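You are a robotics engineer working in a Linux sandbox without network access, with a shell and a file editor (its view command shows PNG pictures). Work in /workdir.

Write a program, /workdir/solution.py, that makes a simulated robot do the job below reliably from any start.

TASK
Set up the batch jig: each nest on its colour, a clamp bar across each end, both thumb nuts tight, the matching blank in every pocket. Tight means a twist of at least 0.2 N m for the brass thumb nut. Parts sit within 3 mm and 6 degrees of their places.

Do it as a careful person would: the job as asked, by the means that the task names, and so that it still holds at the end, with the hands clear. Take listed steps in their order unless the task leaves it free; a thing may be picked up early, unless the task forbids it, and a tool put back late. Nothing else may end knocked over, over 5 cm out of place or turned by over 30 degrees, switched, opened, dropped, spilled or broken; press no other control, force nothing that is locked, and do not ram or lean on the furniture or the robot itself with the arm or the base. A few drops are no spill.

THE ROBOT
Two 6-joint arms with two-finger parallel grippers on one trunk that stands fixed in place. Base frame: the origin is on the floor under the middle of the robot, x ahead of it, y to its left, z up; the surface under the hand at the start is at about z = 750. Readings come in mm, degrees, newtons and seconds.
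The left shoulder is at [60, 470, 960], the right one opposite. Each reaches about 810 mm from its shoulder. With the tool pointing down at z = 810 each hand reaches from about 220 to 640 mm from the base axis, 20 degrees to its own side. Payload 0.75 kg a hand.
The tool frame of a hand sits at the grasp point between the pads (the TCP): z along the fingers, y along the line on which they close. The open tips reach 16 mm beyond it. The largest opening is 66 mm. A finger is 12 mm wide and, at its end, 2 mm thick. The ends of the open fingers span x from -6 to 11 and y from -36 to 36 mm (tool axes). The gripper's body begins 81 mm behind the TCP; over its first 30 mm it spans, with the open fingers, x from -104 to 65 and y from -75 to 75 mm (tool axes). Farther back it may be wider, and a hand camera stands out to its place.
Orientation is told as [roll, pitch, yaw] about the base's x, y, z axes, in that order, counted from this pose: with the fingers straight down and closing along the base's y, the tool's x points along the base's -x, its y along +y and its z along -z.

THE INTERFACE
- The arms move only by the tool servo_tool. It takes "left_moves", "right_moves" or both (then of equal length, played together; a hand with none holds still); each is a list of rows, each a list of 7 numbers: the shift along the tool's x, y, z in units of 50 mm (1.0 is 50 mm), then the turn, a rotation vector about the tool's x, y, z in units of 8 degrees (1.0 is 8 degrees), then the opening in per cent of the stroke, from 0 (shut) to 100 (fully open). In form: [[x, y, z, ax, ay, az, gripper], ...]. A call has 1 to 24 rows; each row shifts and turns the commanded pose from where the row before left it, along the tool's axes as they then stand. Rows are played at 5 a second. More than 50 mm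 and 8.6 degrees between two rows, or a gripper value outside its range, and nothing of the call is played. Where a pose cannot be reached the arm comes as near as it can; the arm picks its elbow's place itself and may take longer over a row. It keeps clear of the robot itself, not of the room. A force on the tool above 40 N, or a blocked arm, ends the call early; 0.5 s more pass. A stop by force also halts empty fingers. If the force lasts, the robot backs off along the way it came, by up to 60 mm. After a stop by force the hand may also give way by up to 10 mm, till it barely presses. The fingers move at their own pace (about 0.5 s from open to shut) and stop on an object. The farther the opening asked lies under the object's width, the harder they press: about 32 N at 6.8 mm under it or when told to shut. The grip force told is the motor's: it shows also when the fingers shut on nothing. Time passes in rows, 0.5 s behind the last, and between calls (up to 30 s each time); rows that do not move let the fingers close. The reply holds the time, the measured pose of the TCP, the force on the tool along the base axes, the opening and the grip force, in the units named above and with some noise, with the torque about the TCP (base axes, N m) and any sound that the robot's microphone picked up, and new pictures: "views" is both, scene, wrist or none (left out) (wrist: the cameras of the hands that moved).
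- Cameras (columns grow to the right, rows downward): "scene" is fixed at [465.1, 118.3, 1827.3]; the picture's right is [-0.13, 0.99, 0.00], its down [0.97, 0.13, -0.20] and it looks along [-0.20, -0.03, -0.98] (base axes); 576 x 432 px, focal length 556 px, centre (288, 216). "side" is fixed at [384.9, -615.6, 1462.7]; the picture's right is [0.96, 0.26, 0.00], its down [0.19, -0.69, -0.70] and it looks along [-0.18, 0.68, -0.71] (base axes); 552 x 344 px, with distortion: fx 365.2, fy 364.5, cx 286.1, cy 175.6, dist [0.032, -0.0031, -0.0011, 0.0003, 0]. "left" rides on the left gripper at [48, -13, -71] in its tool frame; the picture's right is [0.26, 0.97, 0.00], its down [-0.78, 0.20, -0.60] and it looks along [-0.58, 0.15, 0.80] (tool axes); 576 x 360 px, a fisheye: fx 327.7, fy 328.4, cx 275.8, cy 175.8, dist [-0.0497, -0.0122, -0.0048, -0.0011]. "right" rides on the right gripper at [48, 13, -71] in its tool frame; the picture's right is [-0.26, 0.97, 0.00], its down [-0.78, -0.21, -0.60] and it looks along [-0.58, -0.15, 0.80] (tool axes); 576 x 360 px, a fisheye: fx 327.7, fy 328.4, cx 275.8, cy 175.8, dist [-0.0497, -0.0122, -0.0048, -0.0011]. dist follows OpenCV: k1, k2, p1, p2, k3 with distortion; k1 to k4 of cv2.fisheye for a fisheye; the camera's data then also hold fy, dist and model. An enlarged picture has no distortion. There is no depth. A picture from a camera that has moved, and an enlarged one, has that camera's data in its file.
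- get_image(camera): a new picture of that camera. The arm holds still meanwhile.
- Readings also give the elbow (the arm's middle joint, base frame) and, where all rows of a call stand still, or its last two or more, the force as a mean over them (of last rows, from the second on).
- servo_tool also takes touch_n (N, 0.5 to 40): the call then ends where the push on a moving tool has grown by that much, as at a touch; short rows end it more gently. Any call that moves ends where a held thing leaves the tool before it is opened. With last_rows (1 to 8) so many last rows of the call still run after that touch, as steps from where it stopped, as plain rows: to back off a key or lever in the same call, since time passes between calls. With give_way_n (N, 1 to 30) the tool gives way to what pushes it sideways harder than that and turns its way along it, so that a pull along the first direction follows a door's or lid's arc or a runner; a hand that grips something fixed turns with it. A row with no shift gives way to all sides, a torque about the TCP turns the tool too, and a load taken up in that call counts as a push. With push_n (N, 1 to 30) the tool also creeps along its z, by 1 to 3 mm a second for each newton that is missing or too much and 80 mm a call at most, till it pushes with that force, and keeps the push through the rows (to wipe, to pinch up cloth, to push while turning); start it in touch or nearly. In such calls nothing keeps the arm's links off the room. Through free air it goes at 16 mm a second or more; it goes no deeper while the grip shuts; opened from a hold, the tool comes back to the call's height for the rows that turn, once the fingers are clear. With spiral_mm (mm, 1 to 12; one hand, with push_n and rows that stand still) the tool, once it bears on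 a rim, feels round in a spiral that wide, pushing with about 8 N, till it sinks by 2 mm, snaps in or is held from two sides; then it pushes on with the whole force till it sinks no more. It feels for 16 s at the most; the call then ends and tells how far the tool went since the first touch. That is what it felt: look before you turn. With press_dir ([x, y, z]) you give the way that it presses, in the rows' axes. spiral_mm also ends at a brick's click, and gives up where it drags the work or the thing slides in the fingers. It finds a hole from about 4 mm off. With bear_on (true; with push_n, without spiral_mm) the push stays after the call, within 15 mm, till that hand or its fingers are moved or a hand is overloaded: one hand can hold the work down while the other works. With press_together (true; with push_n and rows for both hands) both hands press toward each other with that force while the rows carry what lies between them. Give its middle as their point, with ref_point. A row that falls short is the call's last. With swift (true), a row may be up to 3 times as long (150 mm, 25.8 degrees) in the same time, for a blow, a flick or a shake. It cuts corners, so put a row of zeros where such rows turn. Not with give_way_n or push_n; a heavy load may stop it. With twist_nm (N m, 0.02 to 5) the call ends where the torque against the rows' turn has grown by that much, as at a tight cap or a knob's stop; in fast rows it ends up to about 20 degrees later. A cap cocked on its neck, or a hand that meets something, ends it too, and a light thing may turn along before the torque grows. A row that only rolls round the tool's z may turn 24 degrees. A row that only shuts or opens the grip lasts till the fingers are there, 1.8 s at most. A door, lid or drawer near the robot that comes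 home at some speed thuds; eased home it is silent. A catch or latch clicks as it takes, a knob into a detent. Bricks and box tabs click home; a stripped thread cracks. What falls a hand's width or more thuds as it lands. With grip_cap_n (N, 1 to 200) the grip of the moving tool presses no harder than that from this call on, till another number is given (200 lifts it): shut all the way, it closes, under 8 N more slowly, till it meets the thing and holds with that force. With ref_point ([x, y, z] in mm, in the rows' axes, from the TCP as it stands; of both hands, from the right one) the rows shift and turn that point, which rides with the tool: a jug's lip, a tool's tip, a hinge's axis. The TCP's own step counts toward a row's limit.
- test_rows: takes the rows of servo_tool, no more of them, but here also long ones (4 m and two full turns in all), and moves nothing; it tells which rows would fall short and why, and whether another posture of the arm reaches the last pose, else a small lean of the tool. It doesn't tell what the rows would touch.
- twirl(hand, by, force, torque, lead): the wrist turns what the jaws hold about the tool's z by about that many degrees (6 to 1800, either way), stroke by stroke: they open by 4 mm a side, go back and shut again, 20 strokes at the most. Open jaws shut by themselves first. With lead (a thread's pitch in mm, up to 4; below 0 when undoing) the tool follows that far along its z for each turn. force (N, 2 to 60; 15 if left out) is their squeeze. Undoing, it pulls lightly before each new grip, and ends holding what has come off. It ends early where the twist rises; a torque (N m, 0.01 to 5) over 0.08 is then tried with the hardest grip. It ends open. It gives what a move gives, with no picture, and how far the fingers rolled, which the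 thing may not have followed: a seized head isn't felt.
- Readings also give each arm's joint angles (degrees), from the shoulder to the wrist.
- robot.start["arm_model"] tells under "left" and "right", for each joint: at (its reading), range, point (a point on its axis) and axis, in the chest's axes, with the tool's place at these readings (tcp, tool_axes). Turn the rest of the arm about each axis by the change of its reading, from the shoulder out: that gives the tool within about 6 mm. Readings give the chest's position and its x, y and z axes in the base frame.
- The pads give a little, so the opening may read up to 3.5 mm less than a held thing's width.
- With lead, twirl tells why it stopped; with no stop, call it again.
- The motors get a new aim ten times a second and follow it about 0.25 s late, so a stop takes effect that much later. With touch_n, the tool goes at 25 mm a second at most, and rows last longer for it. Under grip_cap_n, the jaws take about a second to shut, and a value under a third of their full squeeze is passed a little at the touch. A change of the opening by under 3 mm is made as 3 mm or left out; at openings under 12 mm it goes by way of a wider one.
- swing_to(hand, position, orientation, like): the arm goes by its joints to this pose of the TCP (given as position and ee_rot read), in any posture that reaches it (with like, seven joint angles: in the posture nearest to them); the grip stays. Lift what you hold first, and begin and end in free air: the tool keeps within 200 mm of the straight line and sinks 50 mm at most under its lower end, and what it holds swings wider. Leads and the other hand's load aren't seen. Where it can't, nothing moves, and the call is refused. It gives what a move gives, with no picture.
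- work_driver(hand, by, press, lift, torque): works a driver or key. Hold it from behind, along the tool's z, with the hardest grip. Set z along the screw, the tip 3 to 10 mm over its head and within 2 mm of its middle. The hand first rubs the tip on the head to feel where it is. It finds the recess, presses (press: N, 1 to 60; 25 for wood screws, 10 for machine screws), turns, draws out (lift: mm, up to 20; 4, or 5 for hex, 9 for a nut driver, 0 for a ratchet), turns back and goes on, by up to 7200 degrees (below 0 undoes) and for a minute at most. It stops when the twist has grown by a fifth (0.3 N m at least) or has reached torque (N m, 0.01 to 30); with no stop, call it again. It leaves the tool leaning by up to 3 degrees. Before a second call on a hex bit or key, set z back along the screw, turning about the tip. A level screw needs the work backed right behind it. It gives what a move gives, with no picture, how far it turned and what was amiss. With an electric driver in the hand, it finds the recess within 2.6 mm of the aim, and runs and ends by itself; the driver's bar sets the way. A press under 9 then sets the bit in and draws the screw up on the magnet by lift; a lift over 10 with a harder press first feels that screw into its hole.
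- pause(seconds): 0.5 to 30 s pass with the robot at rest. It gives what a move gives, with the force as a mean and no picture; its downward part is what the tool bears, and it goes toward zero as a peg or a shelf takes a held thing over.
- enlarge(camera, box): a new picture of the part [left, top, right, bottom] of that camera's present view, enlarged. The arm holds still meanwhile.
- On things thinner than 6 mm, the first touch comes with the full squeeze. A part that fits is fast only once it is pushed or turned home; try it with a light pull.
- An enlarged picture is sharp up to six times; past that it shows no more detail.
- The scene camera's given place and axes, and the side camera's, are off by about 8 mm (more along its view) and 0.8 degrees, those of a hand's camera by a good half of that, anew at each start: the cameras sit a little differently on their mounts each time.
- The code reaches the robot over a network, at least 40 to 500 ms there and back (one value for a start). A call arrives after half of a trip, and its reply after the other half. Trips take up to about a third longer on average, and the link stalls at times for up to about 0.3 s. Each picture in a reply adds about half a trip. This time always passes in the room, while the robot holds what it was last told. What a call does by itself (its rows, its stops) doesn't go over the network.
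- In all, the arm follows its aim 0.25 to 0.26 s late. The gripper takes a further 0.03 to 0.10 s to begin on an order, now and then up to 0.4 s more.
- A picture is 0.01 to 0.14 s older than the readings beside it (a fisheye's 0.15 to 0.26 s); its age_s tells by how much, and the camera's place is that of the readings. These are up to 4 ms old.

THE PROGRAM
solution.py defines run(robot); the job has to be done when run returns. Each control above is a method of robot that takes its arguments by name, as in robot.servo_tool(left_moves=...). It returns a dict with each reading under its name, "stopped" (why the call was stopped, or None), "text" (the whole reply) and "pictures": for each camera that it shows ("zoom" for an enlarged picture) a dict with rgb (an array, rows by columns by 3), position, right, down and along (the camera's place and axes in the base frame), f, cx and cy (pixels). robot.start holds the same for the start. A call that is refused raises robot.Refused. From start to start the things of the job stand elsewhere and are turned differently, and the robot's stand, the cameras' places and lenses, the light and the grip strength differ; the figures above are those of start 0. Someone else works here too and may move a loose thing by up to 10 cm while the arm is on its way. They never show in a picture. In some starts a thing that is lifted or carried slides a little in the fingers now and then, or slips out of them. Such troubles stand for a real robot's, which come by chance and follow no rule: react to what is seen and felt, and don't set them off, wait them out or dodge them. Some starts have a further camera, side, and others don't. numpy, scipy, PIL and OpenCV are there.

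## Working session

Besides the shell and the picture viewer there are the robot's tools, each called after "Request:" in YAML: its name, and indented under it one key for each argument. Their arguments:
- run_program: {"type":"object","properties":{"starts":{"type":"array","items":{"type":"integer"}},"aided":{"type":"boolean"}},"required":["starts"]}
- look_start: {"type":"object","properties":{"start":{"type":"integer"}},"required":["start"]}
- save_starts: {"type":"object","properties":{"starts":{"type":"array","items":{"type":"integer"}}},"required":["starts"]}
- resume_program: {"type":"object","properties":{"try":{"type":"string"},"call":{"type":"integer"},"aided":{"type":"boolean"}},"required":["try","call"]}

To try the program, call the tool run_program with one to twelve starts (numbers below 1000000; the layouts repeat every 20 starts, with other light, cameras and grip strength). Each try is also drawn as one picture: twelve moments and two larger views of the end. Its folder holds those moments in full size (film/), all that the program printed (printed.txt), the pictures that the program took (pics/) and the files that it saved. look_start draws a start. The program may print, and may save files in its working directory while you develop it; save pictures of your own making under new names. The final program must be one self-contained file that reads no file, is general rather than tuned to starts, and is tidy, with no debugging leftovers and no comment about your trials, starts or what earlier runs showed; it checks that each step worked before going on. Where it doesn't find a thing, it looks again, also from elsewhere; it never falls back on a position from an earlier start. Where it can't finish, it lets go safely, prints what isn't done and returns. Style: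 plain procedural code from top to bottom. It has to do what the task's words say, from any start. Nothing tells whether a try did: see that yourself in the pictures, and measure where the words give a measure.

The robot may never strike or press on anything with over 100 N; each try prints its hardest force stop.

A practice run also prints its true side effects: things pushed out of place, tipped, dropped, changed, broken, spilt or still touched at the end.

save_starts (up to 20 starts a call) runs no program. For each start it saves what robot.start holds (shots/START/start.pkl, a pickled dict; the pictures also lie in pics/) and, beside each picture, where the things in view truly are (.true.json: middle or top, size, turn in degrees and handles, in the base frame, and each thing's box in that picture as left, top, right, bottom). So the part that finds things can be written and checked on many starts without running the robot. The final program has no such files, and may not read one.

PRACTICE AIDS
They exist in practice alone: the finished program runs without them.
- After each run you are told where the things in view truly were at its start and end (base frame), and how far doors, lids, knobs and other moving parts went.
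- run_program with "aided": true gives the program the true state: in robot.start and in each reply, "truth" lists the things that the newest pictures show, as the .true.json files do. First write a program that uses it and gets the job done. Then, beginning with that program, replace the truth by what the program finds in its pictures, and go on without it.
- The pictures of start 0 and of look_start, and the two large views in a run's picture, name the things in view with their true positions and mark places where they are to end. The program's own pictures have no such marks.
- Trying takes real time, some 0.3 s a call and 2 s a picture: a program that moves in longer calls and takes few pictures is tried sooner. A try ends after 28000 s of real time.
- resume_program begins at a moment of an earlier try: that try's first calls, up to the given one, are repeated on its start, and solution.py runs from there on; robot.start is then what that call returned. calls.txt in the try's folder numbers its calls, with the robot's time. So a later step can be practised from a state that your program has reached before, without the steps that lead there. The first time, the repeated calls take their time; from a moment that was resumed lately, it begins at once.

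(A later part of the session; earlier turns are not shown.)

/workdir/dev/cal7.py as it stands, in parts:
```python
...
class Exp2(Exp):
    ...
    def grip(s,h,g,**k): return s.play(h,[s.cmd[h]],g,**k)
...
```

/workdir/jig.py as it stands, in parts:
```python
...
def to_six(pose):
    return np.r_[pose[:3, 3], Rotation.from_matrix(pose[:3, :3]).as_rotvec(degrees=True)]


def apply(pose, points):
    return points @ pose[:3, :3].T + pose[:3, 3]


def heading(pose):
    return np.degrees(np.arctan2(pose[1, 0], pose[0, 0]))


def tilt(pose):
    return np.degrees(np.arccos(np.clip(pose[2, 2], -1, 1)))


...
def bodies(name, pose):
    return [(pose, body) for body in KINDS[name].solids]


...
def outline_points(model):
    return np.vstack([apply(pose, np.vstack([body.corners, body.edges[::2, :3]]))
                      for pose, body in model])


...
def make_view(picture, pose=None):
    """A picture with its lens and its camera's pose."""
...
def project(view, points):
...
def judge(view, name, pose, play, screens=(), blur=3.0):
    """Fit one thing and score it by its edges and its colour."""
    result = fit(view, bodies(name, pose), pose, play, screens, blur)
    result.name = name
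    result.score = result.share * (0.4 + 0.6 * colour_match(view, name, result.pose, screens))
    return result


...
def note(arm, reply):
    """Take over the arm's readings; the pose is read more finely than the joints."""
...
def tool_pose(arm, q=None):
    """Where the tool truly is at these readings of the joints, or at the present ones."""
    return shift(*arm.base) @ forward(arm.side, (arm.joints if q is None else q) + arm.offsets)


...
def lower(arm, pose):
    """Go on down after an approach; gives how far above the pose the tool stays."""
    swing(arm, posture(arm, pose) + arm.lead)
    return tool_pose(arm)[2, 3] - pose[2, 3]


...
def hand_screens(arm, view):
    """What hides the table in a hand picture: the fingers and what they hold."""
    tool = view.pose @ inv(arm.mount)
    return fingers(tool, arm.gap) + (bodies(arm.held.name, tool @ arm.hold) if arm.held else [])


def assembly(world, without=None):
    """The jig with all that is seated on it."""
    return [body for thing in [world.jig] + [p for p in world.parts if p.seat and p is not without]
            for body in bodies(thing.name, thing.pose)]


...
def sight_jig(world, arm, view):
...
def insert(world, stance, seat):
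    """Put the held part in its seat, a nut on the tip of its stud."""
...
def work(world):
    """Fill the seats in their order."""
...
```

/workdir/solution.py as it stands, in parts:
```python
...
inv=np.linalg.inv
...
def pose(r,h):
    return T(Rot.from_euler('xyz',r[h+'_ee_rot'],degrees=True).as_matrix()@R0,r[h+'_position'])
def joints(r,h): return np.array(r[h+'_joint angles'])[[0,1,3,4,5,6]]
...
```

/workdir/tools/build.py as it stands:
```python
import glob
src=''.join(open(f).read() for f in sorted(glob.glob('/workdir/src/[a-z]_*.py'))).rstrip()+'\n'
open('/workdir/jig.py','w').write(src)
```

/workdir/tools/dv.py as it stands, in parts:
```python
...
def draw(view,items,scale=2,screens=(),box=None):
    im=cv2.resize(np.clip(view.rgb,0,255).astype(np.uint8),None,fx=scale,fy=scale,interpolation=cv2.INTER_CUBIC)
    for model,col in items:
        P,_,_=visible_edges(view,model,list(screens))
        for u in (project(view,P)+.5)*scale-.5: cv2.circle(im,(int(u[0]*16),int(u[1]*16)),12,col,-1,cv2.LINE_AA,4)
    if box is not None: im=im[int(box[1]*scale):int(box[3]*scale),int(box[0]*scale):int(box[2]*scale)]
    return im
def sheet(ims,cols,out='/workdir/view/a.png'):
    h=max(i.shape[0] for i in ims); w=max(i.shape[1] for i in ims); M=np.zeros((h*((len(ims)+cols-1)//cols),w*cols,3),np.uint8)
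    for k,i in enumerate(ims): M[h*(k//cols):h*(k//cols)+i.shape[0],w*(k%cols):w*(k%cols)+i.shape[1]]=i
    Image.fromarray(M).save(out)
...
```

```bash
cd /workdir && cat > tools/wrap.py <<'EOF'
"""Development wrapper: runs jig.py with logging."""
import sys, os, pickle, time, traceback, types, copy, json
import numpy as np, cv2
np.set_printoptions(precision=2, suppress=True, linewidth=200)
SRC = open('/workdir/jig.py').read()
J = types.ModuleType('jig'); sys.modules['jig'] = J
exec(compile(SRC, 'jig.py', 'exec'), J.__dict__)
NAMES={'jig plate':'jig','red nest':'red nest','green nest':'green nest','blue nest':'blue nest','clamp bar':'bar','brass thumb nut':'nut','brass seal':'seal','copper hexagon':'hexagon','aluminium cube':'cube'}
S = types.SimpleNamespace(n=0, last=None, world=None, truth=[], depth=0, calls=[], quiet=0)
OUT = open('log.txt', 'w')
def log(*a, show=False):
    t = '%4d %6.1f %s%s' % (S.n, S.last.get('clock', 0), '  ' * S.depth, ' '.join(str(x) for x in a))
    OUT.write(t + '\n'); OUT.flush()
    if show: print(t)
class Proxy:
    def __init__(s, robot): s._r = robot; s.start = robot.start; s.Refused = robot.Refused
    def __getattr__(s, name):
        f = getattr(s._r, name)
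        def call(**k):
            try: r = f(**k)
            except s.Refused as e:
                log('REFUSED', name, k, e, show=True); raise
            S.n += 1; S.last = r
            if r.get('pictures') and 'truth' in r: S.truth = r['truth']
            S.calls.append((S.n, name, k, {a: b for a, b in r.items() if a != 'pictures'}))
            if r.get('stopped'): log('STOPPED', name, r['stopped'][:160], show=True)
            for line in r.get('text', '').split('\n'):
                if 'sound' in line.lower() or 'heard' in line.lower(): log('SOUND', line[:200], show=True)
            return r
        return call
def snapshot(world):
    robots = world.robot; world.robot = None
    for a in world.arms: a.robot = None
    data = pickle.dumps(world)
    world.robot = robots
    for a in world.arms: a.robot = robots
    return data
def true_near(name, pose):
    c = [t for t in S.truth if NAMES.get(t['name']) == name]
    if not c: return ''
    t = min(c, key=lambda t: np.hypot(*(np.array(t['centre'][:2]) - pose[:2, 3])))
    return 'true %s z%s yaw %s tilt %s' % (t['centre'][:2], t['foot_top_z'][0], t['yaw'], t['tilt'])
def P(pose): return '%s h%.1f t%.1f' % (pose[:3, 3].round(1), J.heading(pose), J.tilt(pose))
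def hook(name, before=None, after=None):
    if not hasattr(J, name): return
    f = getattr(J, name)
    def g(*a, **k):
        n0, t0 = S.n, time.process_time()
        if before:
            m = before(*a, **k)
            if m: log(name, m)
        S.depth += 1
        try: r = f(*a, **k)
        except J.Trouble as e:
            if not getattr(e, 'told', 0): e.told = 1; log('TROUBLE in', name, ':', e, show=True)
            raise
        finally: S.depth -= 1
        if after:
            m = after(r, *a, **k)
            if m: log(name, '->', m, '(%d calls %.1fs)' % (S.n - n0, time.process_time() - t0) if S.n - n0 > 8 or time.process_time() - t0 > 1.5 else '')
        return r
    setattr(J, name, g)
os.makedirs('views', exist_ok=True); os.makedirs('ck', exist_ok=True)
def save_view(r, arm=None, *a, **k):
    if S.world is None: return
    pic = S.last['pictures']; pic = dict(pic[list(pic)[0]] if len(pic) == 1 or not hasattr(arm, 'name') else pic[arm.name])
    if not hasattr(arm, 'name'): pic = dict(rgb=np.clip(r.rgb, 0, 255).astype(np.uint8), scene=dict(vars(r), rgb=None))
    pic['rgb'] = cv2.imencode('.png', pic['rgb'])[1]
    pickle.dump(dict(pic=pic, arm=getattr(arm, 'name', None), world=snapshot(S.world), truth=S.truth, pose=r.pose), open('views/%04d.pkl' % S.n, 'wb'))
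def checkpoint(world, *a, **k):
    S.world = world
    open('ck/%04d.pkl' % S.n, 'wb').write(snapshot(world))
    return ' '
def lean_of(st): return '%s lean %.0f off %.0f q %s' % (st.arm.name, np.degrees(np.arcsin(st.grip[0, 2])), J.apply(st.grip, np.array([J.PAD, 0, 14]))[0], st.joints.round())
def install():
    hook('hand_view', after=save_view); hook('scene_view', after=save_view)
    hook('survey', checkpoint, lambda r, w: 'jig %s %s\n' % (P(w.jig.pose), true_near('jig', w.jig.pose)) + '\n'.join('      %s %s' % (p.name, P(p.pose)) for p in w.parts if not p.seat))
    hook('calibrate', after=lambda r, w, a: '%s off %s base %s mount %s' % (a.name, a.offsets, a.base, J.to_six(np.linalg.inv(a.drawn_mount) @ a.mount)))
    hook('adjust_arm', after=lambda r, *a: str(r))
    hook('look_closer', after=lambda r, w, s, *a: '%s %s' % (s, ['%s %.2f %s' % (f.name, f.score, f.pose[:2, 3].round()) for f in r if f.score > .5]))
    hook('plan', checkpoint, lambda r, *a: '%s %s cost %.2f | %s' % (r.part.name, 'SEAT %s' % r.seat.pose[:2, 3] if r.seat else 'STAGE %s' % P(r.move.end.pose), r.cost, lean_of(r.move.end)))
    hook('pick', lambda w, p, st: '%s %s %s' % (p.name, P(st.pose), lean_of(st)), lambda r, w, p, st: '%s gap %.1f' % (r, st.arm.gap))
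    hook('locate', after=lambda r, w, a, p, *x: '%s %s %s' % (r, P(p.pose), true_near(p.name, p.pose)))
    hook('approach', after=lambda r, a, pose, *x, **k: 'miss %s' % J.to_six(np.linalg.inv(pose) @ J.tool_pose(a)))
    def lo(a, pose): S.xy = J.tool_pose(a)[:2, 3]
    hook('lower', lo, lambda r, a, pose: 'short %.2f drift %s F %s' % (r, J.tool_pose(a)[:2, 3] - S.xy, S.last[a.name + '_wrist_force']))
    def mh(a, v, *x): S.hold = a.hold
    hook('measure_hold', mh, lambda r, a, v, *x: 'change %s share %.2f gap %.1f %s' % (J.to_six(np.linalg.inv(S.hold) @ a.hold), S.fit.share, a.gap, true_near(a.held.name, J.tool_pose(a) @ a.hold)))
    f0 = J.fit
    def fit(*a, **k):
        S.fit = f0(*a, **k); return S.fit
    J.fit = fit
    hook('find_jig', after=lambda r, w, a, v, reach, *x: 'reach %s share %.2f n %d moved %s' % (reach, r.share, r.count, J.to_six(np.linalg.inv(w.jig.pose) @ r.pose)) if a.calibrated else '')
    hook('sideways', after=lambda r, a, tool: '%.2f %s' % (r, J.to_six(np.linalg.inv(tool @ a.hold) @ J.tool_pose(a) @ a.hold)))
    hook('in_seat', after=lambda r, w, a, seat, part, *x: '%s %s' % (J.to_six(r), true_near(part.name, w.jig.pose @ seat.pose)))
    hook('insert', lambda *a: ' ', lambda r, *a: 'done'); hook('put_down', lambda *a: ' ', lambda r, *a: 'done')
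    hook('tighten', checkpoint, lambda r, *a: 'done'); hook('travel'); hook('recover', lambda *a: ' ')
    hook('swing', after=lambda r, a, q: 'q5 %.0f M %.2f at %s gap %.1f' % (a.joints[5], -a.moment @ J.tool_pose(a)[:3, 2], J.tool_pose(a)[:3, 3].round(1), a.gap) if sys._getframe(2).f_code.co_name in ('tighten', 'stroke') else '')
def run(robot):
    open('jig_copy.txt', 'w').write(SRC)
    S.last = robot.start; S.truth = robot.start.get('truth', []); install(); t0 = time.time(); p = Proxy(robot)
    try:
        if robot.start['clock'] > 1:
            path = open('/workdir/resume.txt').read().strip(); S.n = int(os.path.basename(path)[:4])
            w = pickle.load(open(path, 'rb')); w.robot = p; S.world = w
            for a in w.arms: a.robot = p
            J.resume(w) if hasattr(J, 'resume') else J.finish(w) if hasattr(J, 'finish') else J.work(w)
        else: J.run(p)
    except Exception:
        log(traceback.format_exc()[-900:], show=True)
    finally:
        w = S.world
        log('END done %s/16 real %.0fs cpu %.0fs' % (sum(s.done for s in w.seats) if w else 0, time.time() - t0, time.process_time()), show=True)
        pickle.dump(S.calls, open('calls.pkl', 'wb'))
EOF
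cat > dev_solution.py <<'EOF'
import sys
sys.path.insert(0, '/workdir/tools')
from wrap import run
EOF
cp dev_solution.py solution.py; python tools/build.py
```

```text
(no output)
```

Request:
run_program:
  starts: [7]
  aided: true

```text
start 7: the program ran to its end; ended at 10 s after 12 calls; force stops 0; side effects: none; picture: runs/022_start7/film.png
truly, at the start (base frame, mm): jig plate middle [440.0, 40.0, 771.0], turned -90.0 degrees; red nest middle [419.0, 315.0, 755.0], turned 4.0 degrees; brass seal middle [391.0, -125.0, 762.0], turned 21.0 degrees; brass seal middle [513.0, -435.0, 762.0], turned -25.0 degrees; brass seal middle [452.0, -219.0, 762.0], turned -88.0 degrees; blue nest middle [387.0, 390.0, 755.0], turned 5.0 degrees; aluminium cube middle [421.0, -405.0, 762.0], turned -172.0 degrees; aluminium cube middle [309.0, -355.0, 762.0], turned 6.0 degrees; aluminium cube middle [377.0, -213.0, 762.0], turned 43.0 degrees; green nest middle [423.0, 217.0, 755.0], turned 1.0 degrees; copper hexagon middle [314.0, -164.0, 762.0], turned -22.0 degrees; copper hexagon middle [327.0, -63.0, 762.0], turned -151.0 degrees; copper hexagon middle [367.0, -408.0, 762.0], turned 76.0 degrees; clamp bar middle [461.0, -286.0, 755.0], turned -9.0 degrees; clamp bar middle [460.0, -349.0, 755.0], turned 18.0 degrees; brass thumb nut middle [314.0, -258.0, 760.0], turned -172.0 degrees
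truly, at the end (base frame, mm): jig plate middle [440.0, 40.0, 771.0], turned -90.0 degrees; red nest middle [419.0, 315.0, 755.0], turned 4.0 degrees; brass seal middle [391.0, -125.0, 762.0], turned 21.0 degrees; brass seal middle [513.0, -435.0, 762.0], turned -25.0 degrees; brass seal middle [452.0, -219.0, 762.0], turned -88.0 degrees; blue nest middle [387.0, 390.0, 755.0], turned 5.0 degrees; aluminium cube middle [421.0, -405.0, 762.0], turned -172.0 degrees; aluminium cube middle [309.0, -355.0, 762.0], turned 6.0 degrees; aluminium cube middle [377.0, -213.0, 762.0], turned 43.0 degrees; green nest middle [423.0, 217.0, 755.0], turned 1.0 degrees; copper hexagon middle [314.0, -164.0, 762.0], turned -22.0 degrees; copper hexagon middle [327.0, -63.0, 762.0], turned -151.0 degrees; copper hexagon middle [367.0, -408.0, 762.0], turned 76.0 degrees; clamp bar middle [461.0, -286.0, 755.0], turned -9.0 degrees; clamp bar middle [460.0, -349.0, 755.0], turned 18.0 degrees; brass thumb nut middle [314.0, -258.0, 760.0], turned -172.0 degrees
  12    0.0 Traceback (most recent call last):
  File "/workdir/tools/wrap.py", line 108, in run
    else: J.run(p)
          ~~~~~^^^
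  File "jig.py", line 1235, in run
  File "/workdir/tools/wrap.py", line 53, in g
    try: r = f(*a, **k)
             ~^^^^^^^^^
  File "jig.py", line 840, in survey
  File "/workdir/tools/wrap.py", line 59, in g
    m = after(r, *a, **k)
  File "/workdir/tools/wrap.py", line 69, in save_view
    pickle.dump(dict(pic=pic, arm=getattr(arm, 'name', None), world=snapshot(S.world), truth=S.truth, pose=r.pose), open('views/%04d.pkl' % S.n, 'wb'))
    ~~~~~~~~~~~^^^^^^^^^^^^^^^^^^^^^^^^^^^^^^^^^^^^^^^^^^^^^^^^^^^^^^^^^^^^^^^^^^^^^^^^^^^^^^^^^^^^^^^^^^^^^^^^^^^^^^^^^^^^^^^^^^^^^^^^^^^^^^^^^^^^^^^^
AttributeError: Can't get local object 'Proxy.__getattr__.<locals>.call'

  12    0.0 END done 0/16 real 9s cpu 1s
```

```bash
cd /workdir && python - <<'EOF'
p='tools/wrap.py'; s=open(p).read()
s=s.replace("    if S.world is None: return\n","    if S.world is None: return\n    if isinstance(arm, Proxy): arm = None\n")
open(p,'w').write(s)
EOF
```

```text
(no output)
```

Request:
run_program:
  starts: [7]
  aided: true

```text
start 7: the program ran to its end; ended at 277 s after 201 calls; force stops 0; side effects: none; picture: runs/023_start7/film.png
truly, at the start (base frame, mm): jig plate middle [440.0, 40.0, 771.0], turned -90.0 degrees; red nest middle [419.0, 315.0, 755.0], turned 4.0 degrees; brass seal middle [391.0, -125.0, 762.0], turned 21.0 degrees; brass seal middle [513.0, -435.0, 762.0], turned -25.0 degrees; brass seal middle [452.0, -219.0, 762.0], turned -88.0 degrees; blue nest middle [387.0, 390.0, 755.0], turned 5.0 degrees; aluminium cube middle [421.0, -405.0, 762.0], turned -172.0 degrees; aluminium cube middle [309.0, -355.0, 762.0], turned 6.0 degrees; aluminium cube middle [377.0, -213.0, 762.0], turned 43.0 degrees; green nest middle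 [423.0, 217.0, 755.0], turned 1.0 degrees; copper hexagon middle [314.0, -164.0, 762.0], turned -22.0 degrees; copper hexagon middle [327.0, -63.0, 762.0], turned -151.0 degrees; copper hexagon middle [367.0, -408.0, 762.0], turned 76.0 degrees; clamp bar middle [461.0, -286.0, 755.0], turned -9.0 degrees; clamp bar middle [460.0, -349.0, 755.0], turned 18.0 degrees; brass thumb nut middle [314.0, -258.0, 760.0], turned -172.0 degrees
truly, at the end (base frame, mm): jig plate middle [440.0, 40.0, 771.0], turned -90.0 degrees; red nest middle [395.0, 40.0, 769.0], turned 90.0 degrees; brass seal middle [391.0, -125.0, 762.0], turned 21.0 degrees; brass seal middle [513.0, -435.0, 762.0], turned -25.0 degrees; brass seal middle [452.0, -219.0, 762.0], turned -88.0 degrees; blue nest middle [440.0, 40.0, 769.0], turned 90.0 degrees; aluminium cube middle [421.0, -405.0, 762.0], turned -172.0 degrees; aluminium cube middle [309.0, -355.0, 762.0], turned 6.0 degrees; aluminium cube middle [377.0, -213.0, 762.0], turned 43.0 degrees; green nest middle [485.0, 40.0, 769.0], turned 90.0 degrees; copper hexagon middle [314.0, -164.0, 762.0], turned -22.0 degrees; copper hexagon middle [327.0, -63.0, 762.0], turned -151.0 degrees; copper hexagon middle [367.0, -408.0, 762.0], turned 76.0 degrees; clamp bar middle [461.0, -286.0, 755.0], turned -9.0 degrees; clamp bar middle [440.0, -44.0, 779.0], turned 0.0 degrees; brass thumb nut middle [314.0, -258.0, 760.0], turned -172.0 degrees
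 201  276.8   TROUBLE in insert : the bar has not gone right down
 201  276.8 Traceback (most recent call last):
  File "/workdir/tools/wrap.py", line 109, in run
    else: J.run(p)
          ~~~~~^^^
  File "jig.py", line 1236, in run
  File "jig.py", line 1226, in work
  File "/workdir/tools/wrap.py", line 53, in g
    try: r = f(*a, **k)
             ~^^^^^^^^^
  File "jig.py", line 1155, in insert
jig.Trouble: the bar has not gone right down

 201  276.8 END done 3/16 real 302s cpu 19s
```

```bash
cd /workdir && cut -c1-210 runs/023_start7/log.txt
```

```text
   0    0.0 survey  
  29   41.9     adjust_arm -> [1.74 2.92 4.78 4.97 1.6  2.64] 
  29   41.9     adjust_arm -> [2.43 6.61 4.45 4.18 4.43 4.47 1.04 2.83] 
  29   41.9     adjust_arm -> [2.51 3.98 4.62 3.72 3.91 4.26 0.74 3.05] 
  29   41.9   calibrate -> left off [-1.8  -0.32  0.03  4.8   1.   -3.61] base [-10.93  -7.82  -0.1 ] mount [0.61 1.51 3.4  0.3  0.4  0.17] (17 calls 4.8s)
  47   81.3     adjust_arm -> [4.3  2.18 5.22 2.66 5.41 2.38 1.18] 
  47   81.3     adjust_arm -> [4.29 2.2  5.1  2.63 5.2  2.45 1.19] 
  47   81.3     adjust_arm -> [4.23 2.12 4.29 2.39 4.76 2.39 1.16] 
  47   81.3   calibrate -> right off [ 0.75  0.32  0.44 -1.65  1.5   1.15] base [ -2.06 -12.23   3.15] mount [ 4.16 -0.05  1.13 -0.07  0.16  0.02] (18 calls 5.5s)
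  47   81.3 survey -> jig [427.   29.6 750. ] h-89.7 t0.0 true [440.0, 40.0] z750.0 yaw -90.0 tilt 0
      cube [ 410.5 -418.6  750. ] h7.7 t0.0
      blue nest [371.4 380.  750. ] h5.8 t0.0
      green nest [408.4 206.8 750. ] h1.5 t0.0
      seal [ 440.  -230.3  750. ] h-5.0 t0.0
      seal [ 503.4 -448.2  750. ] h-1.2 t0.0
      red nest [404.  305.6 750. ] h4.8 t0.0
      cube [ 297.  -369.2  750. ] h6.1 t0.0
      cube [ 365. -225.  750.] h43.4 t0.0
      bar [ 449.3 -361.7  750. ] h18.6 t0.0
      bar [ 450.1 -298.6  750. ] h171.4 t0.0
      hexagon [ 301.3 -176.9  750. ] h38.6 t0.0
      hexagon [314.4 -74.8 750. ] h29.3 t0.0
      hexagon [ 356.1 -421.8  750. ] h15.7 t0.0
      nut [ 340.1 -320.3  750. ] h0.3 t0.0
      seal [ 378.4 -136.9  750. ] h-1.4 t0.0
      nut [ 301.7 -270.9  750. ] h-0.8 t0.0 (47 calls 14.3s)
  47   81.3 plan  
  47   81.3 plan -> red nest SEAT [  0. -45.] cost 0.01 | left lean 0 off 0 q [ 54.  51.  63.  -5.  65. 146.] 
  47   81.3 pick red nest [404.  305.6 750. ] h4.8 t0.0 left lean 0 off 0 q [ 25.  29. 111.  -5.  40.  32.]
  51   94.6   locate -> True [405.3 305.8 751.2] h4.5 t0.5 true [419.0, 315.0] z750.0 yaw 4.0 tilt 0 
  55   99.5   approach -> miss [ 0.41  0.33 -0.28  0.15 -0.29  0.06] 
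  56  100.6   lower -> short -0.04 drift [-0.62 -0.53] F [0.4, 1.1, 1.1] 
  59  104.0 pick -> True gap 40.5 (12 calls 0.2s)
  59  104.0 insert  
  63  109.7   measure_hold -> change [ 0.73  0.1  -0.5  -0.4   0.06  0.04] share 0.80 gap 40.5 true [396.0, 44.0] z824.0 yaw 90.0 tilt 0 
  63  109.7   find_jig -> reach 0 share 0.95 n 117 moved [-0.55  0.22  0.09 -0.04 -0.05 -0.05] 
  67  114.2   approach -> miss [ 0.28  0.25  0.36 -0.15 -0.06  0.08] 
  68  115.2   measure_hold -> change [-0.06  0.05 -0.1   0.24 -0.1  -0.08] share 0.82 gap 40.5 true [395.0, 40.0] z790.0 yaw 90.0 tilt 0 
  68  115.2   find_jig -> reach 0 share 0.94 n 95 moved [ 0.82 -0.41  0.25 -0.27  0.1   0.03] 
  68  115.2   sideways -> 0.93 [ 0.58  0.54 25.97  0.12 -0.07 -0.17] 
  69  116.5   lower -> short -0.60 drift [-0.33  0.1 ] F [0.2, 0.5, 0.5] 
  70  117.5   lower -> short -1.29 drift [ 0.59 -0.37] F [-0.5, 0.8, -0.4] 
  71  118.6   lower -> short -0.90 drift [-0.13  0.23] F [-0.1, 0.1, 1.1] 
  72  119.7   lower -> short -1.71 drift [-0.03  0.23] F [0.0, 0.5, 0.7] 
  73  120.7   lower -> short 1.29 drift [ 0.26 -0.67] F [-0.1, 2.2, 6.3] 
  77  125.0     find_jig -> reach 0 share 0.62 n 344 moved [0.59 0.23 0.11 0.16 0.29 0.01] 
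  77  125.0   in_seat -> [-0.83 -0.14 -0.11  0.39 -0.4   0.11] true [395.0, 40.0] z764.0 yaw 90.0 tilt 0 
  77  125.0 insert -> done (18 calls 0.3s)
  77  125.0 plan  
  77  125.0 plan -> green nest SEAT [ 0. 45.] cost 0.13 | left lean -8 off 0 q [ 45.  62.  42.   1.  70. 136.] 
  77  125.0 pick green nest [408.4 206.8 750. ] h1.5 t0.0 left lean -8 off 0 q [35. 39. 90.  1. 56. 35.]
  81  130.9   locate -> True [409.1 206.7 752.1] h1.3 t0.7 true [423.0, 217.0] z750.0 yaw 1.0 tilt 0 
  85  135.5   approach -> miss [ 0.22 -0.67  0.27  0.13  0.08 -0.06] 
  86  136.6   lower -> short 0.25 drift [-0.1   0.24] F [0.8, -0.5, 1.2] 
  89  139.9 pick -> True gap 40.2 (12 calls 0.2s)
  89  139.9 insert  
  93  145.2   measure_hold -> change [ 0.12 -0.06 -0.89 -0.54 -0.56 -0.1 ] share 0.85 gap 40.2 true [486.0, 43.0] z823.0 yaw 90.0 tilt 1 
  93  145.2   find_jig -> reach 0 share 0.87 n 469 moved [-0.89  0.27 -0.07  0.12 -0.26  0.05] 
  97  149.8   approach -> miss [ 0.36  0.16  0.09  0.19  0.18 -0.09] 
  98  150.8   measure_hold -> change [ 0.01 -0.06  0.08 -0.31  0.09  0.02] share 0.83 gap 40.2 true [485.0, 40.0] z790.0 yaw 90.0 tilt 0 
  98  150.8   find_jig -> reach 0 share 0.79 n 489 moved [-0.02 -0.05  0.1   0.17 -0.07  0.1 ] 
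  98  150.8   sideways -> 0.95 [-0.82  0.28 27.33 -0.32  0.21 -0.05] 
  99  152.0   lower -> short 0.32 drift [-0.1   0.21] F [-0.2, -0.1, 1.4] 
 100  153.2   lower -> short -0.09 drift [ 0.06 -0.19] F [1.1, 0.6, 0.5] 
 101  154.3   lower -> short 0.61 drift [0.07 0.01] F [1.2, -1.0, 0.7] 
 102  155.3   lower -> short 0.59 drift [ 0.1  -0.07] F [0.5, -0.4, 0.2] 
 103  156.3   lower -> short 2.08 drift [-0.2   0.68] F [-1.9, 2.3, 5.4] 
 107  160.7     find_jig -> reach 0 share 0.73 n 739 moved [ 0.12 -0.02  0.13 -0.06  0.04 -0.1 ] 
 107  160.7   in_seat -> [-0.2  -0.4   0.59 -0.3  -0.3   0.02] true [485.0, 40.0] z764.0 yaw 90.0 tilt 0 
 107  160.7 insert -> done (18 calls 0.4s)
 107  160.7 plan  
 107  160.7 plan -> blue nest SEAT [0. 0.] cost 0.13 | left lean 8 off 0 q [ 49.  53.  58.   1.  63. -41.] 
 107  160.7 pick blue nest [371.4 380.  750. ] h-174.2 t0.0 left lean 8 off 0 q [  15.   25.  119.   -1.   43. -161.]
 110  168.1   locate -> True [373.9 380.2 751.6] h-174.4 t0.4 true [387.0, 390.0] z750.0 yaw 5.0 tilt 0 
 116  175.1   approach -> miss [ 0.26 -0.28 -0.22  0.05  0.12  0.03] 
 117  176.1   lower -> short -1.02 drift [-0.74 -0.09] F [0.3, 0.2, 1.2] 
 120  180.1 pick -> True gap 40.2 (13 calls 0.3s)
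 120  180.1 insert  
 124  185.8   measure_hold -> change [ 0.11  0.   -0.9  -0.08 -0.23  0.13] share 0.86 gap 40.2 true [440.0, 43.0] z827.0 yaw 90.0 tilt 0 
 124  185.8   find_jig -> reach 0 share 0.84 n 277 moved [ 0.35 -0.45 -0.25 -0.31 -0.14  0.04] 
 130  192.6   approach -> miss [ 0.54  0.24  0.04 -0.16 -0.05 -0.1 ] 
 131  193.6   measure_hold -> change [-0.01  0.    0.03  0.1  -0.45  0.  ] share 0.86 gap 40.2 true [438.0, 40.0] z792.0 yaw 90.0 tilt 0 
 131  193.6   find_jig -> reach 0 share 0.76 n 331 moved [-0.14  0.17  0.06  0.1  -0.15 -0.06] 
 131  193.6   sideways -> 1.75 [-0.67 -1.54 28.39 -0.16 -0.07  0.05] 
 133  196.0   approach -> miss [-0.36 -0.22  0.21  0.09  0.24 -0.09] 
 134  197.0   measure_hold -> change [-0.   -0.01  0.01 -0.09  0.    0.01] share 0.85 gap 40.2 true [439.0, 39.0] z793.0 yaw 90.0 tilt 0 
 134  197.0   find_jig -> reach 0 share 0.79 n 313 moved [-0.1  -0.03 -0.06 -0.05 -0.01  0.1 ] 
 134  197.0   sideways -> 1.11 [ 0.95 -0.81 29.82 -0.13  0.15  0.01] 
 135  198.3   lower -> short 3.52 drift [ 0.26 -0.07] F [-0.3, 2.8, 6.8] 
 138  201.4   measure_hold -> change [-0.01 -0.   -0.01 -0.1  -0.12 -0.01] share 0.85 gap 40.2 true [439.0, 39.0] z802.0 yaw 90.0 tilt 0 
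 138  201.4   find_jig -> reach 0 share 0.78 n 315 moved [ 0.02  0.02  0.11  0.08  0.17 -0.01] 
 140  203.8   approach -> miss [-0.27 -0.66 -0.15 -0.05  0.08  0.15] 
 141  204.8   measure_hold -> change [ 0.01  0.01  0.02  0.08  0.01 -0.01] share 0.86 gap 40.2 true [438.0, 39.0] z792.0 yaw 90.0 tilt 0 
 141  204.8   find_jig -> reach 0 share 0.75 n 333 moved [ 0.2  -0.03 -0.01  0.1  -0.16 -0.04] 
 141  204.8   sideways -> 2.02 [ 0.32 -1.74 29.28 -0.25  0.34 -0.15] 
 143  207.3   approach -> miss [-0.08 -0.24 -0.22 -0.06  0.06  0.  ] 
 144  208.4   measure_hold -> change [ 0.   -0.01  0.01 -0.03  0.01  0.01] share 0.86 gap 40.2 true [439.0, 39.0] z794.0 yaw 90.0 tilt 0 
 144  208.4   find_jig -> reach 0 share 0.78 n 313 moved [-0.27  0.02 -0.04 -0.21  0.02  0.  ] 
 144  208.4   sideways -> 1.02 [ 0.71 -0.79 30.18  0.24  0.05 -0.07] 
 145  209.6   lower -> short 2.82 drift [0.51 0.11] F [-0.6, 1.4, 4.9] 
 148  212.8   measure_hold -> change [-0.02 -0.01  0.   -0.02  0.13 -0.01] share 0.86 gap 40.2 true [440.0, 39.0] z802.0 yaw 90.0 tilt 0 
 148  212.8   find_jig -> reach 0 share 0.78 n 308 moved [-0.03  0.23  0.25  0.04 -0.03  0.  ] 
 154  219.4   approach -> miss [ 0.34 -0.14 -0.25 -0.01 -0.12 -0.01] 
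 155  220.5   measure_hold -> change [-0.01  0.02 -0.01  0.08 -0.01 -0.01] share 0.87 gap 40.2 true [439.0, 40.0] z794.0 yaw 90.0 tilt 0 
 155  220.5   find_jig -> reach 0 share 0.79 n 311 moved [ 0.02 -0.35 -0.23 -0.06 -0.03 -0.04] 
 155  220.5   sideways -> 0.59 [ 0.11 -0.6  29.95  0.06 -0.1  -0.06] 
 156  221.8   lower -> short -1.17 drift [0.19 0.23] F [-1.7, 1.8, 1.1] 
 157  222.8   lower -> short -0.77 drift [-0.11 -0.17] F [-0.1, 1.1, 0.3] 
 158  223.8   lower -> short -0.39 drift [ 0.26 -0.07] F [0.4, -0.4, 1.0] 
 159  224.8   lower -> short -0.38 drift [ 0.17 -0.28] F [-0.2, 0.4, 0.3] 
 163  229.8     find_jig -> reach 0 share 0.60 n 789 moved [-0.56  0.24  1.14  0.03  0.41  0.08] 
 163  229.8     find_jig -> reach 20 share 0.60 n 789 moved [-0.57  0.24  1.14  0.02  0.42  0.08] 
 163  229.8   in_seat -> [-0.2  -0.55  0.07  0.09  0.13 -0.06] true [440.0, 40.0] z764.0 yaw 90.0 tilt 0 
 163  229.8 insert -> done (43 calls 1.4s)
 163  229.8 plan  
 163  229.8 plan -> bar SEAT [84.  0.] cost 0.60 | right lean 0 off 0 q [48. 56. 51.  2. 71. 47.] 
 163  229.8 pick bar [ 449.3 -361.7  750. ] h18.6 t0.0 right lean 0 off 0 q [ 16.  31. 105.   2.  41.  -3.]
 167  237.8   locate -> True [ 449.8 -360.6  747.4] h18.7 t1.8 true [460.0, -349.0] z750.0 yaw 18.0 tilt 0 
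 173  244.7   approach -> miss [ 0.13 -0.11 -0.1   0.14  0.08  0.11] 
 174  245.7   lower -> short 1.15 drift [-0.34  0.17] F [-0.8, -1.1, 5.5] 
 177  249.1 pick -> True gap 17.4 (14 calls 0.2s)
 177  249.1 insert  
 181  254.3   measure_hold -> change [-1.3   0.14  2.64  1.76  0.55  0.2 ] share 0.81 gap 17.4 true [440.0, -44.0] z831.0 yaw 0.0 tilt 1 
 181  254.3   find_jig -> reach 0 share 0.86 n 624 moved [ 0.93 -0.37 -0.86  0.78 -0.06 -0.23] 
 185  258.9   approach -> miss [-0.07 -0.47  0.54 -0.15 -0.21  0.21] 
 186  260.0   measure_hold -> change [-0.09 -0.04  0.03 -0.42  0.03 -0.05] share 0.76 gap 17.4 true [439.0, -44.0] z793.0 yaw 0.0 tilt 1 
 186  260.0   find_jig -> reach 0 share 0.87 n 500 moved [-0.21 -0.38 -0.55 -0.12  0.28  0.13] 
 186  260.0   sideways -> 0.68 [-0.26  0.05 20.56 -0.55 -0.31 -0.38] 
 187  261.3   lower -> short 2.63 drift [0.13 0.48] F [0.2, -2.0, 5.2] 
 190  264.4   measure_hold -> change [ 0.1   0.01 -0.01  0.1   0.09 -0.  ] share 0.80 gap 17.4 true [440.0, -44.0] z801.0 yaw -1.0 tilt 1 
 190  264.4   find_jig -> reach 0 share 0.86 n 463 moved [ 0.02  0.19  0.36  0.29 -0.05 -0.02] 
 192  266.7   approach -> miss [ 0.   -0.16  0.08 -0.2  -0.    0.14] 
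 193  267.7   measure_hold -> change [-0.11  0.    0.08 -0.2   0.03 -0.05] share 0.62 gap 17.4 true [439.0, -44.0] z793.0 yaw 0.0 tilt 1 
 193  267.7   find_jig -> reach 0 share 0.86 n 514 moved [-0.07 -0.16 -0.39 -0.28  0.1   0.07] 
 193  267.7   sideways -> 0.76 [-0.49  0.18 20.35 -0.2  -0.26 -0.25] 
 194  269.3   lower -> short -0.06 drift [-0.18  0.37] F [1.0, -0.2, 1.1] 
 195  270.4   lower -> short 0.35 drift [ 0.54 -0.22] F [1.7, 0.2, 0.7] 
 196  271.4   lower -> short 0.56 drift [0.05 0.07] F [1.5, 0.2, 1.1] 
 197  272.4   lower -> short 2.56 drift [-0.02 -0.21] F [0.3, -1.8, 4.1] 
 201  276.8     find_jig -> reach 0 share 0.77 n 793 moved [ 0.13  0.42  0.46 -0.31 -0.14 -0.11] 
 201  276.8   in_seat -> [-0.04 -0.24  1.52 -3.55  2.72 -0.67] true [440.0, -44.0] z774.0 yaw 0.0 tilt 0 
 201  276.8   TROUBLE in insert : the bar has not gone right down
 201  276.8 Traceback (most recent call last):
  File "/workdir/tools/wrap.py", line 109, in run
    else: J.run(p)
          ~~~~~^^^
  File "jig.py", line 1236, in run
  File "jig.py", line 1226, in work
  File "/workdir/tools/wrap.py", line 53, in g
    try: r = f(*a, **k)
             ~^^^^^^^^^
  File "jig.py", line 1155, in insert
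jig.Trouble: the bar has not gone right down

 201  276.8 END done 3/16 real 302s cpu 19s
```

```bash
cd /workdir && cat > tools/calls.py <<'EOF'
from dv import *
run,a,b,h=sys.argv[1],int(sys.argv[2]),int(sys.argv[3]),sys.argv[4]
C=pickle.load(open(glob.glob(f'/workdir/runs/{run}*/calls.pkl')[0],'rb'))
arm=Record(name=h,side=-1 if h=='left' else 1)
for n,name,k,r in C:
    if a<=n<=b and h+'_position' in r:
        note(arm,r); aim=np.delete(k['like'],2) if 'like' in k else None
        print(n,name[:5],r['clock'],r[h+'_position'],arm.joints,'aim-q',(aim-arm.joints) if aim is not None else '',r[h+'_wrist_force'])
EOF
cd tools && python calls.py 023 124 146 left
```

```text
124 servo 185.8 [437.9, 35.0, 842.1] [ 48.82  48.41  55.88   0.63  69.49 -40.71] aim-q  [-4.2, 4.4, -1.0]
125 swing 187.1 [446.8, 36.3, 846.5] [ 48.29  48.39  55.14  -0.06  69.09 -40.06] aim-q [-0.27 -0.97 -0.93 -0.23 -0.11  0.45] [-4.1, 3.2, -1.2]
126 swing 188.2 [436.5, 32.5, 805.6] [ 48.89  51.66  56.86   1.25  65.59 -41.33] aim-q [ 0.43 -0.41 -0.12 -0.05 -0.05  0.1 ] [2.0, -0.4, 1.4]
127 swing 189.4 [445.7, 37.7, 835.1] [ 48.36  49.44  55.31  -0.32  68.74 -39.65] aim-q [-0.28 -2.31 -1.2  -0.1   0.26  0.29] [0.5, -0.9, -1.9]
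128 swing 190.5 [435.7, 31.7, 807.3] [ 49.12  51.43  56.97   0.88  65.58 -40.76] aim-q [ 0.27 -0.48 -0.33  0.18 -0.02 -0.23] [0.2, -0.7, -0.2]
129 swing 191.5 [447.8, 37.9, 836.7] [ 48.14  49.53  54.85  -0.16  68.97 -39.92] aim-q [-0.2  -2.48 -0.93 -0.07  0.07  0.29] [-0.3, -0.4, -2.0]
130 swing 192.6 [437.4, 31.8, 809.4] [ 48.94  51.16  57.11   1.02  65.28 -40.96] aim-q [ 0.31 -0.3  -0.67  0.23  0.32 -0.29] [0.5, 0.8, 0.7]
131 servo 193.6 [435.9, 32.2, 806.9] [ 49.02  51.4   57.12   1.06  65.46 -41.03] aim-q  [-2.4, 2.0, -0.8]
132 swing 194.9 [447.5, 37.9, 837.1] [ 48.19  49.64  54.54  -0.22  69.39 -39.87] aim-q [-0.17 -2.31 -1.22 -0.2   0.25  0.29] [0.7, -0.2, -2.3]
133 swing 196.0 [437.2, 31.0, 809.4] [ 49.1   51.77  55.88   0.74  66.49 -40.72] aim-q [ 0.22 -0.63 -0.02  0.32 -0.3  -0.47] [-0.1, -0.4, 0.7]
134 servo 197.0 [436.7, 30.6, 808.3] [ 49.14  51.79  56.07   0.8   66.2  -40.7 ] aim-q  [0.3, -0.7, 0.7]
135 swing 198.3 [436.9, 30.5, 806.0] [ 49.13  51.91  56.3    0.82  65.71 -40.92] aim-q [ 0.19 -0.25 -0.04  0.25 -0.48 -0.28] [-0.3, 2.8, 6.8]
136 swing 199.3 [436.7, 30.9, 808.8] [ 49.14  51.75  56.03   0.74  66.36 -40.78] aim-q [-0.11 -2.45 -1.14  0.03  0.04  0.12] [0.9, -0.6, -2.9]
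137 swing 200.4 [437.0, 30.6, 816.4] [ 49.13  51.26  55.47   0.75  67.41 -40.88] aim-q [-0.1  -2.53 -0.91 -0.02 -0.11  0.31] [0.5, 0.2, -2.9]
138 servo 201.4 [437.1, 30.5, 816.9] [ 49.13  51.26  55.37   0.75  67.51 -40.88] aim-q  [-0.1, 0.3, -3.3]
139 swing 202.7 [447.4, 37.7, 837.3] [ 48.28  49.6   54.58  -0.45  69.34 -39.8 ] aim-q [-0.17 -2.37 -1.11 -0.31  0.16  0.45] [-0.1, 0.6, -2.2]
140 swing 203.8 [436.7, 31.0, 809.9] [ 49.26  51.49  56.33   0.34  66.13 -40.61] aim-q [ 0.15 -0.45 -0.33  0.37 -0.08 -0.35] [0.8, -0.1, 0.6]
141 servo 204.8 [435.6, 30.9, 807.9] [ 49.29  51.72  56.27   0.51  66.24 -40.65] aim-q  [-1.2, 0.7, 0.5]
142 swing 206.2 [448.0, 38.3, 837.7] [ 48.2   49.44  54.82  -0.45  69.11 -39.87] aim-q [-0.16 -2.29 -1.15 -0.13  0.12  0.41] [1.6, 0.0, -2.5]
143 swing 207.3 [437.0, 31.1, 809.9] [ 49.19  51.39  56.54   0.48  65.87 -40.62] aim-q [ 0.15 -0.43 -0.33  0.41 -0.08 -0.44] [-0.4, -1.1, 1.3]
144 servo 208.4 [436.6, 30.8, 808.8] [ 49.24  51.47  56.6    0.49  65.73 -40.68] aim-q  [-0.5, -0.5, 0.7]
145 swing 209.6 [437.0, 30.9, 805.4] [ 49.12  51.61  57.03   0.73  64.94 -40.98] aim-q [ 0.14  0.01 -0.7   0.33  0.21 -0.28] [-0.6, 1.4, 4.9]
146 swing 210.7 [437.7, 30.8, 809.6] [ 49.07  51.64  56.12   0.75  66.11 -41.04] aim-q [-0.12 -2.58 -0.56  0.03 -0.48  0.29] [-0.1, -0.7, -2.2]
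```

```bash
cd /workdir && cat >> tools/dv.py <<'EOF'
def load_view(run,n):
    d=pickle.load(open(glob.glob(f'/workdir/runs/{run}*/views/%04d.pkl'%n)[0],'rb'))
    pic=dict(d['pic']); pic['rgb']=cv2.imdecode(pic['rgb'],1); w=pickle.loads(d['world'])
    if 'scene' in pic: v=Record(**dict(pic['scene'],rgb=pic['rgb'].astype(np.float32)))
    else: v=make_view(pic,d['pose'])
    arm=next((a for a in w.arms if a.name==d['arm']),None)
    return v,w,arm,d['truth']
def views_of(run): return sorted(int(f[-8:-4]) for f in glob.glob(f'/workdir/runs/{run}*/views/*.pkl'))
def boxof(v,model,m=25):
    u=project(v,outline_points(model)); lo=np.maximum(u.min(0)-m,0); hi=np.minimum(u.max(0)+m,v.rgb.shape[1::-1]); return [*lo,*hi]
EOF
cat > tools/an20.py <<'EOF'
from dv import *
ims=[]
v,w,arm,T=load_view('023',167); part=[p for p in w.parts if p.name=='bar'][0]
s=hand_screens(arm,v); f=judge(v,'bar',part.pose,(3,3,1.5,.7,.7,3),s); print(to_six(f.pose),f.share,np.sqrt(np.diag(f.spread)))
ims.append(draw(v,[(bodies('bar',f.pose),(255,255,0))],2,s,[130,0,430,300]))
ims.append(draw(v,[],2,s,[130,0,430,300]))
v,w,arm,T=load_view('023',201); seat=[s for s in w.seats if s.name=='bar'][1]
sight_jig(w,arm,v)
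s=hand_screens(arm,v)+assembly(w); f=judge(v,'bar',w.jig.pose@seat.pose,(1,1,2.5,2,2,1.5),s); print(to_six(inv(w.jig.pose@seat.pose)@f.pose),f.share,np.sqrt(np.diag(f.spread)))
ims.append(draw(v,[(bodies('bar',f.pose),(255,255,0)),(assembly(w),(0,255,255))],2,hand_screens(arm,v),[130,0,430,300]))
ims.append(draw(v,[],2,s,[130,0,430,300]))
sheet(ims,2)
EOF
cd tools && python an20.py
```

```text
[ 449.71 -360.59  747.46   -1.65   -0.9    18.68] 0.6917696183100562 [0.21 0.05 0.4  0.34 0.28 0.06]
[-0.04 -0.24  1.52 -3.55  2.72 -0.67] 0.7213211240328836 [0.2  0.05 0.38 0.4  0.28 0.06]
```

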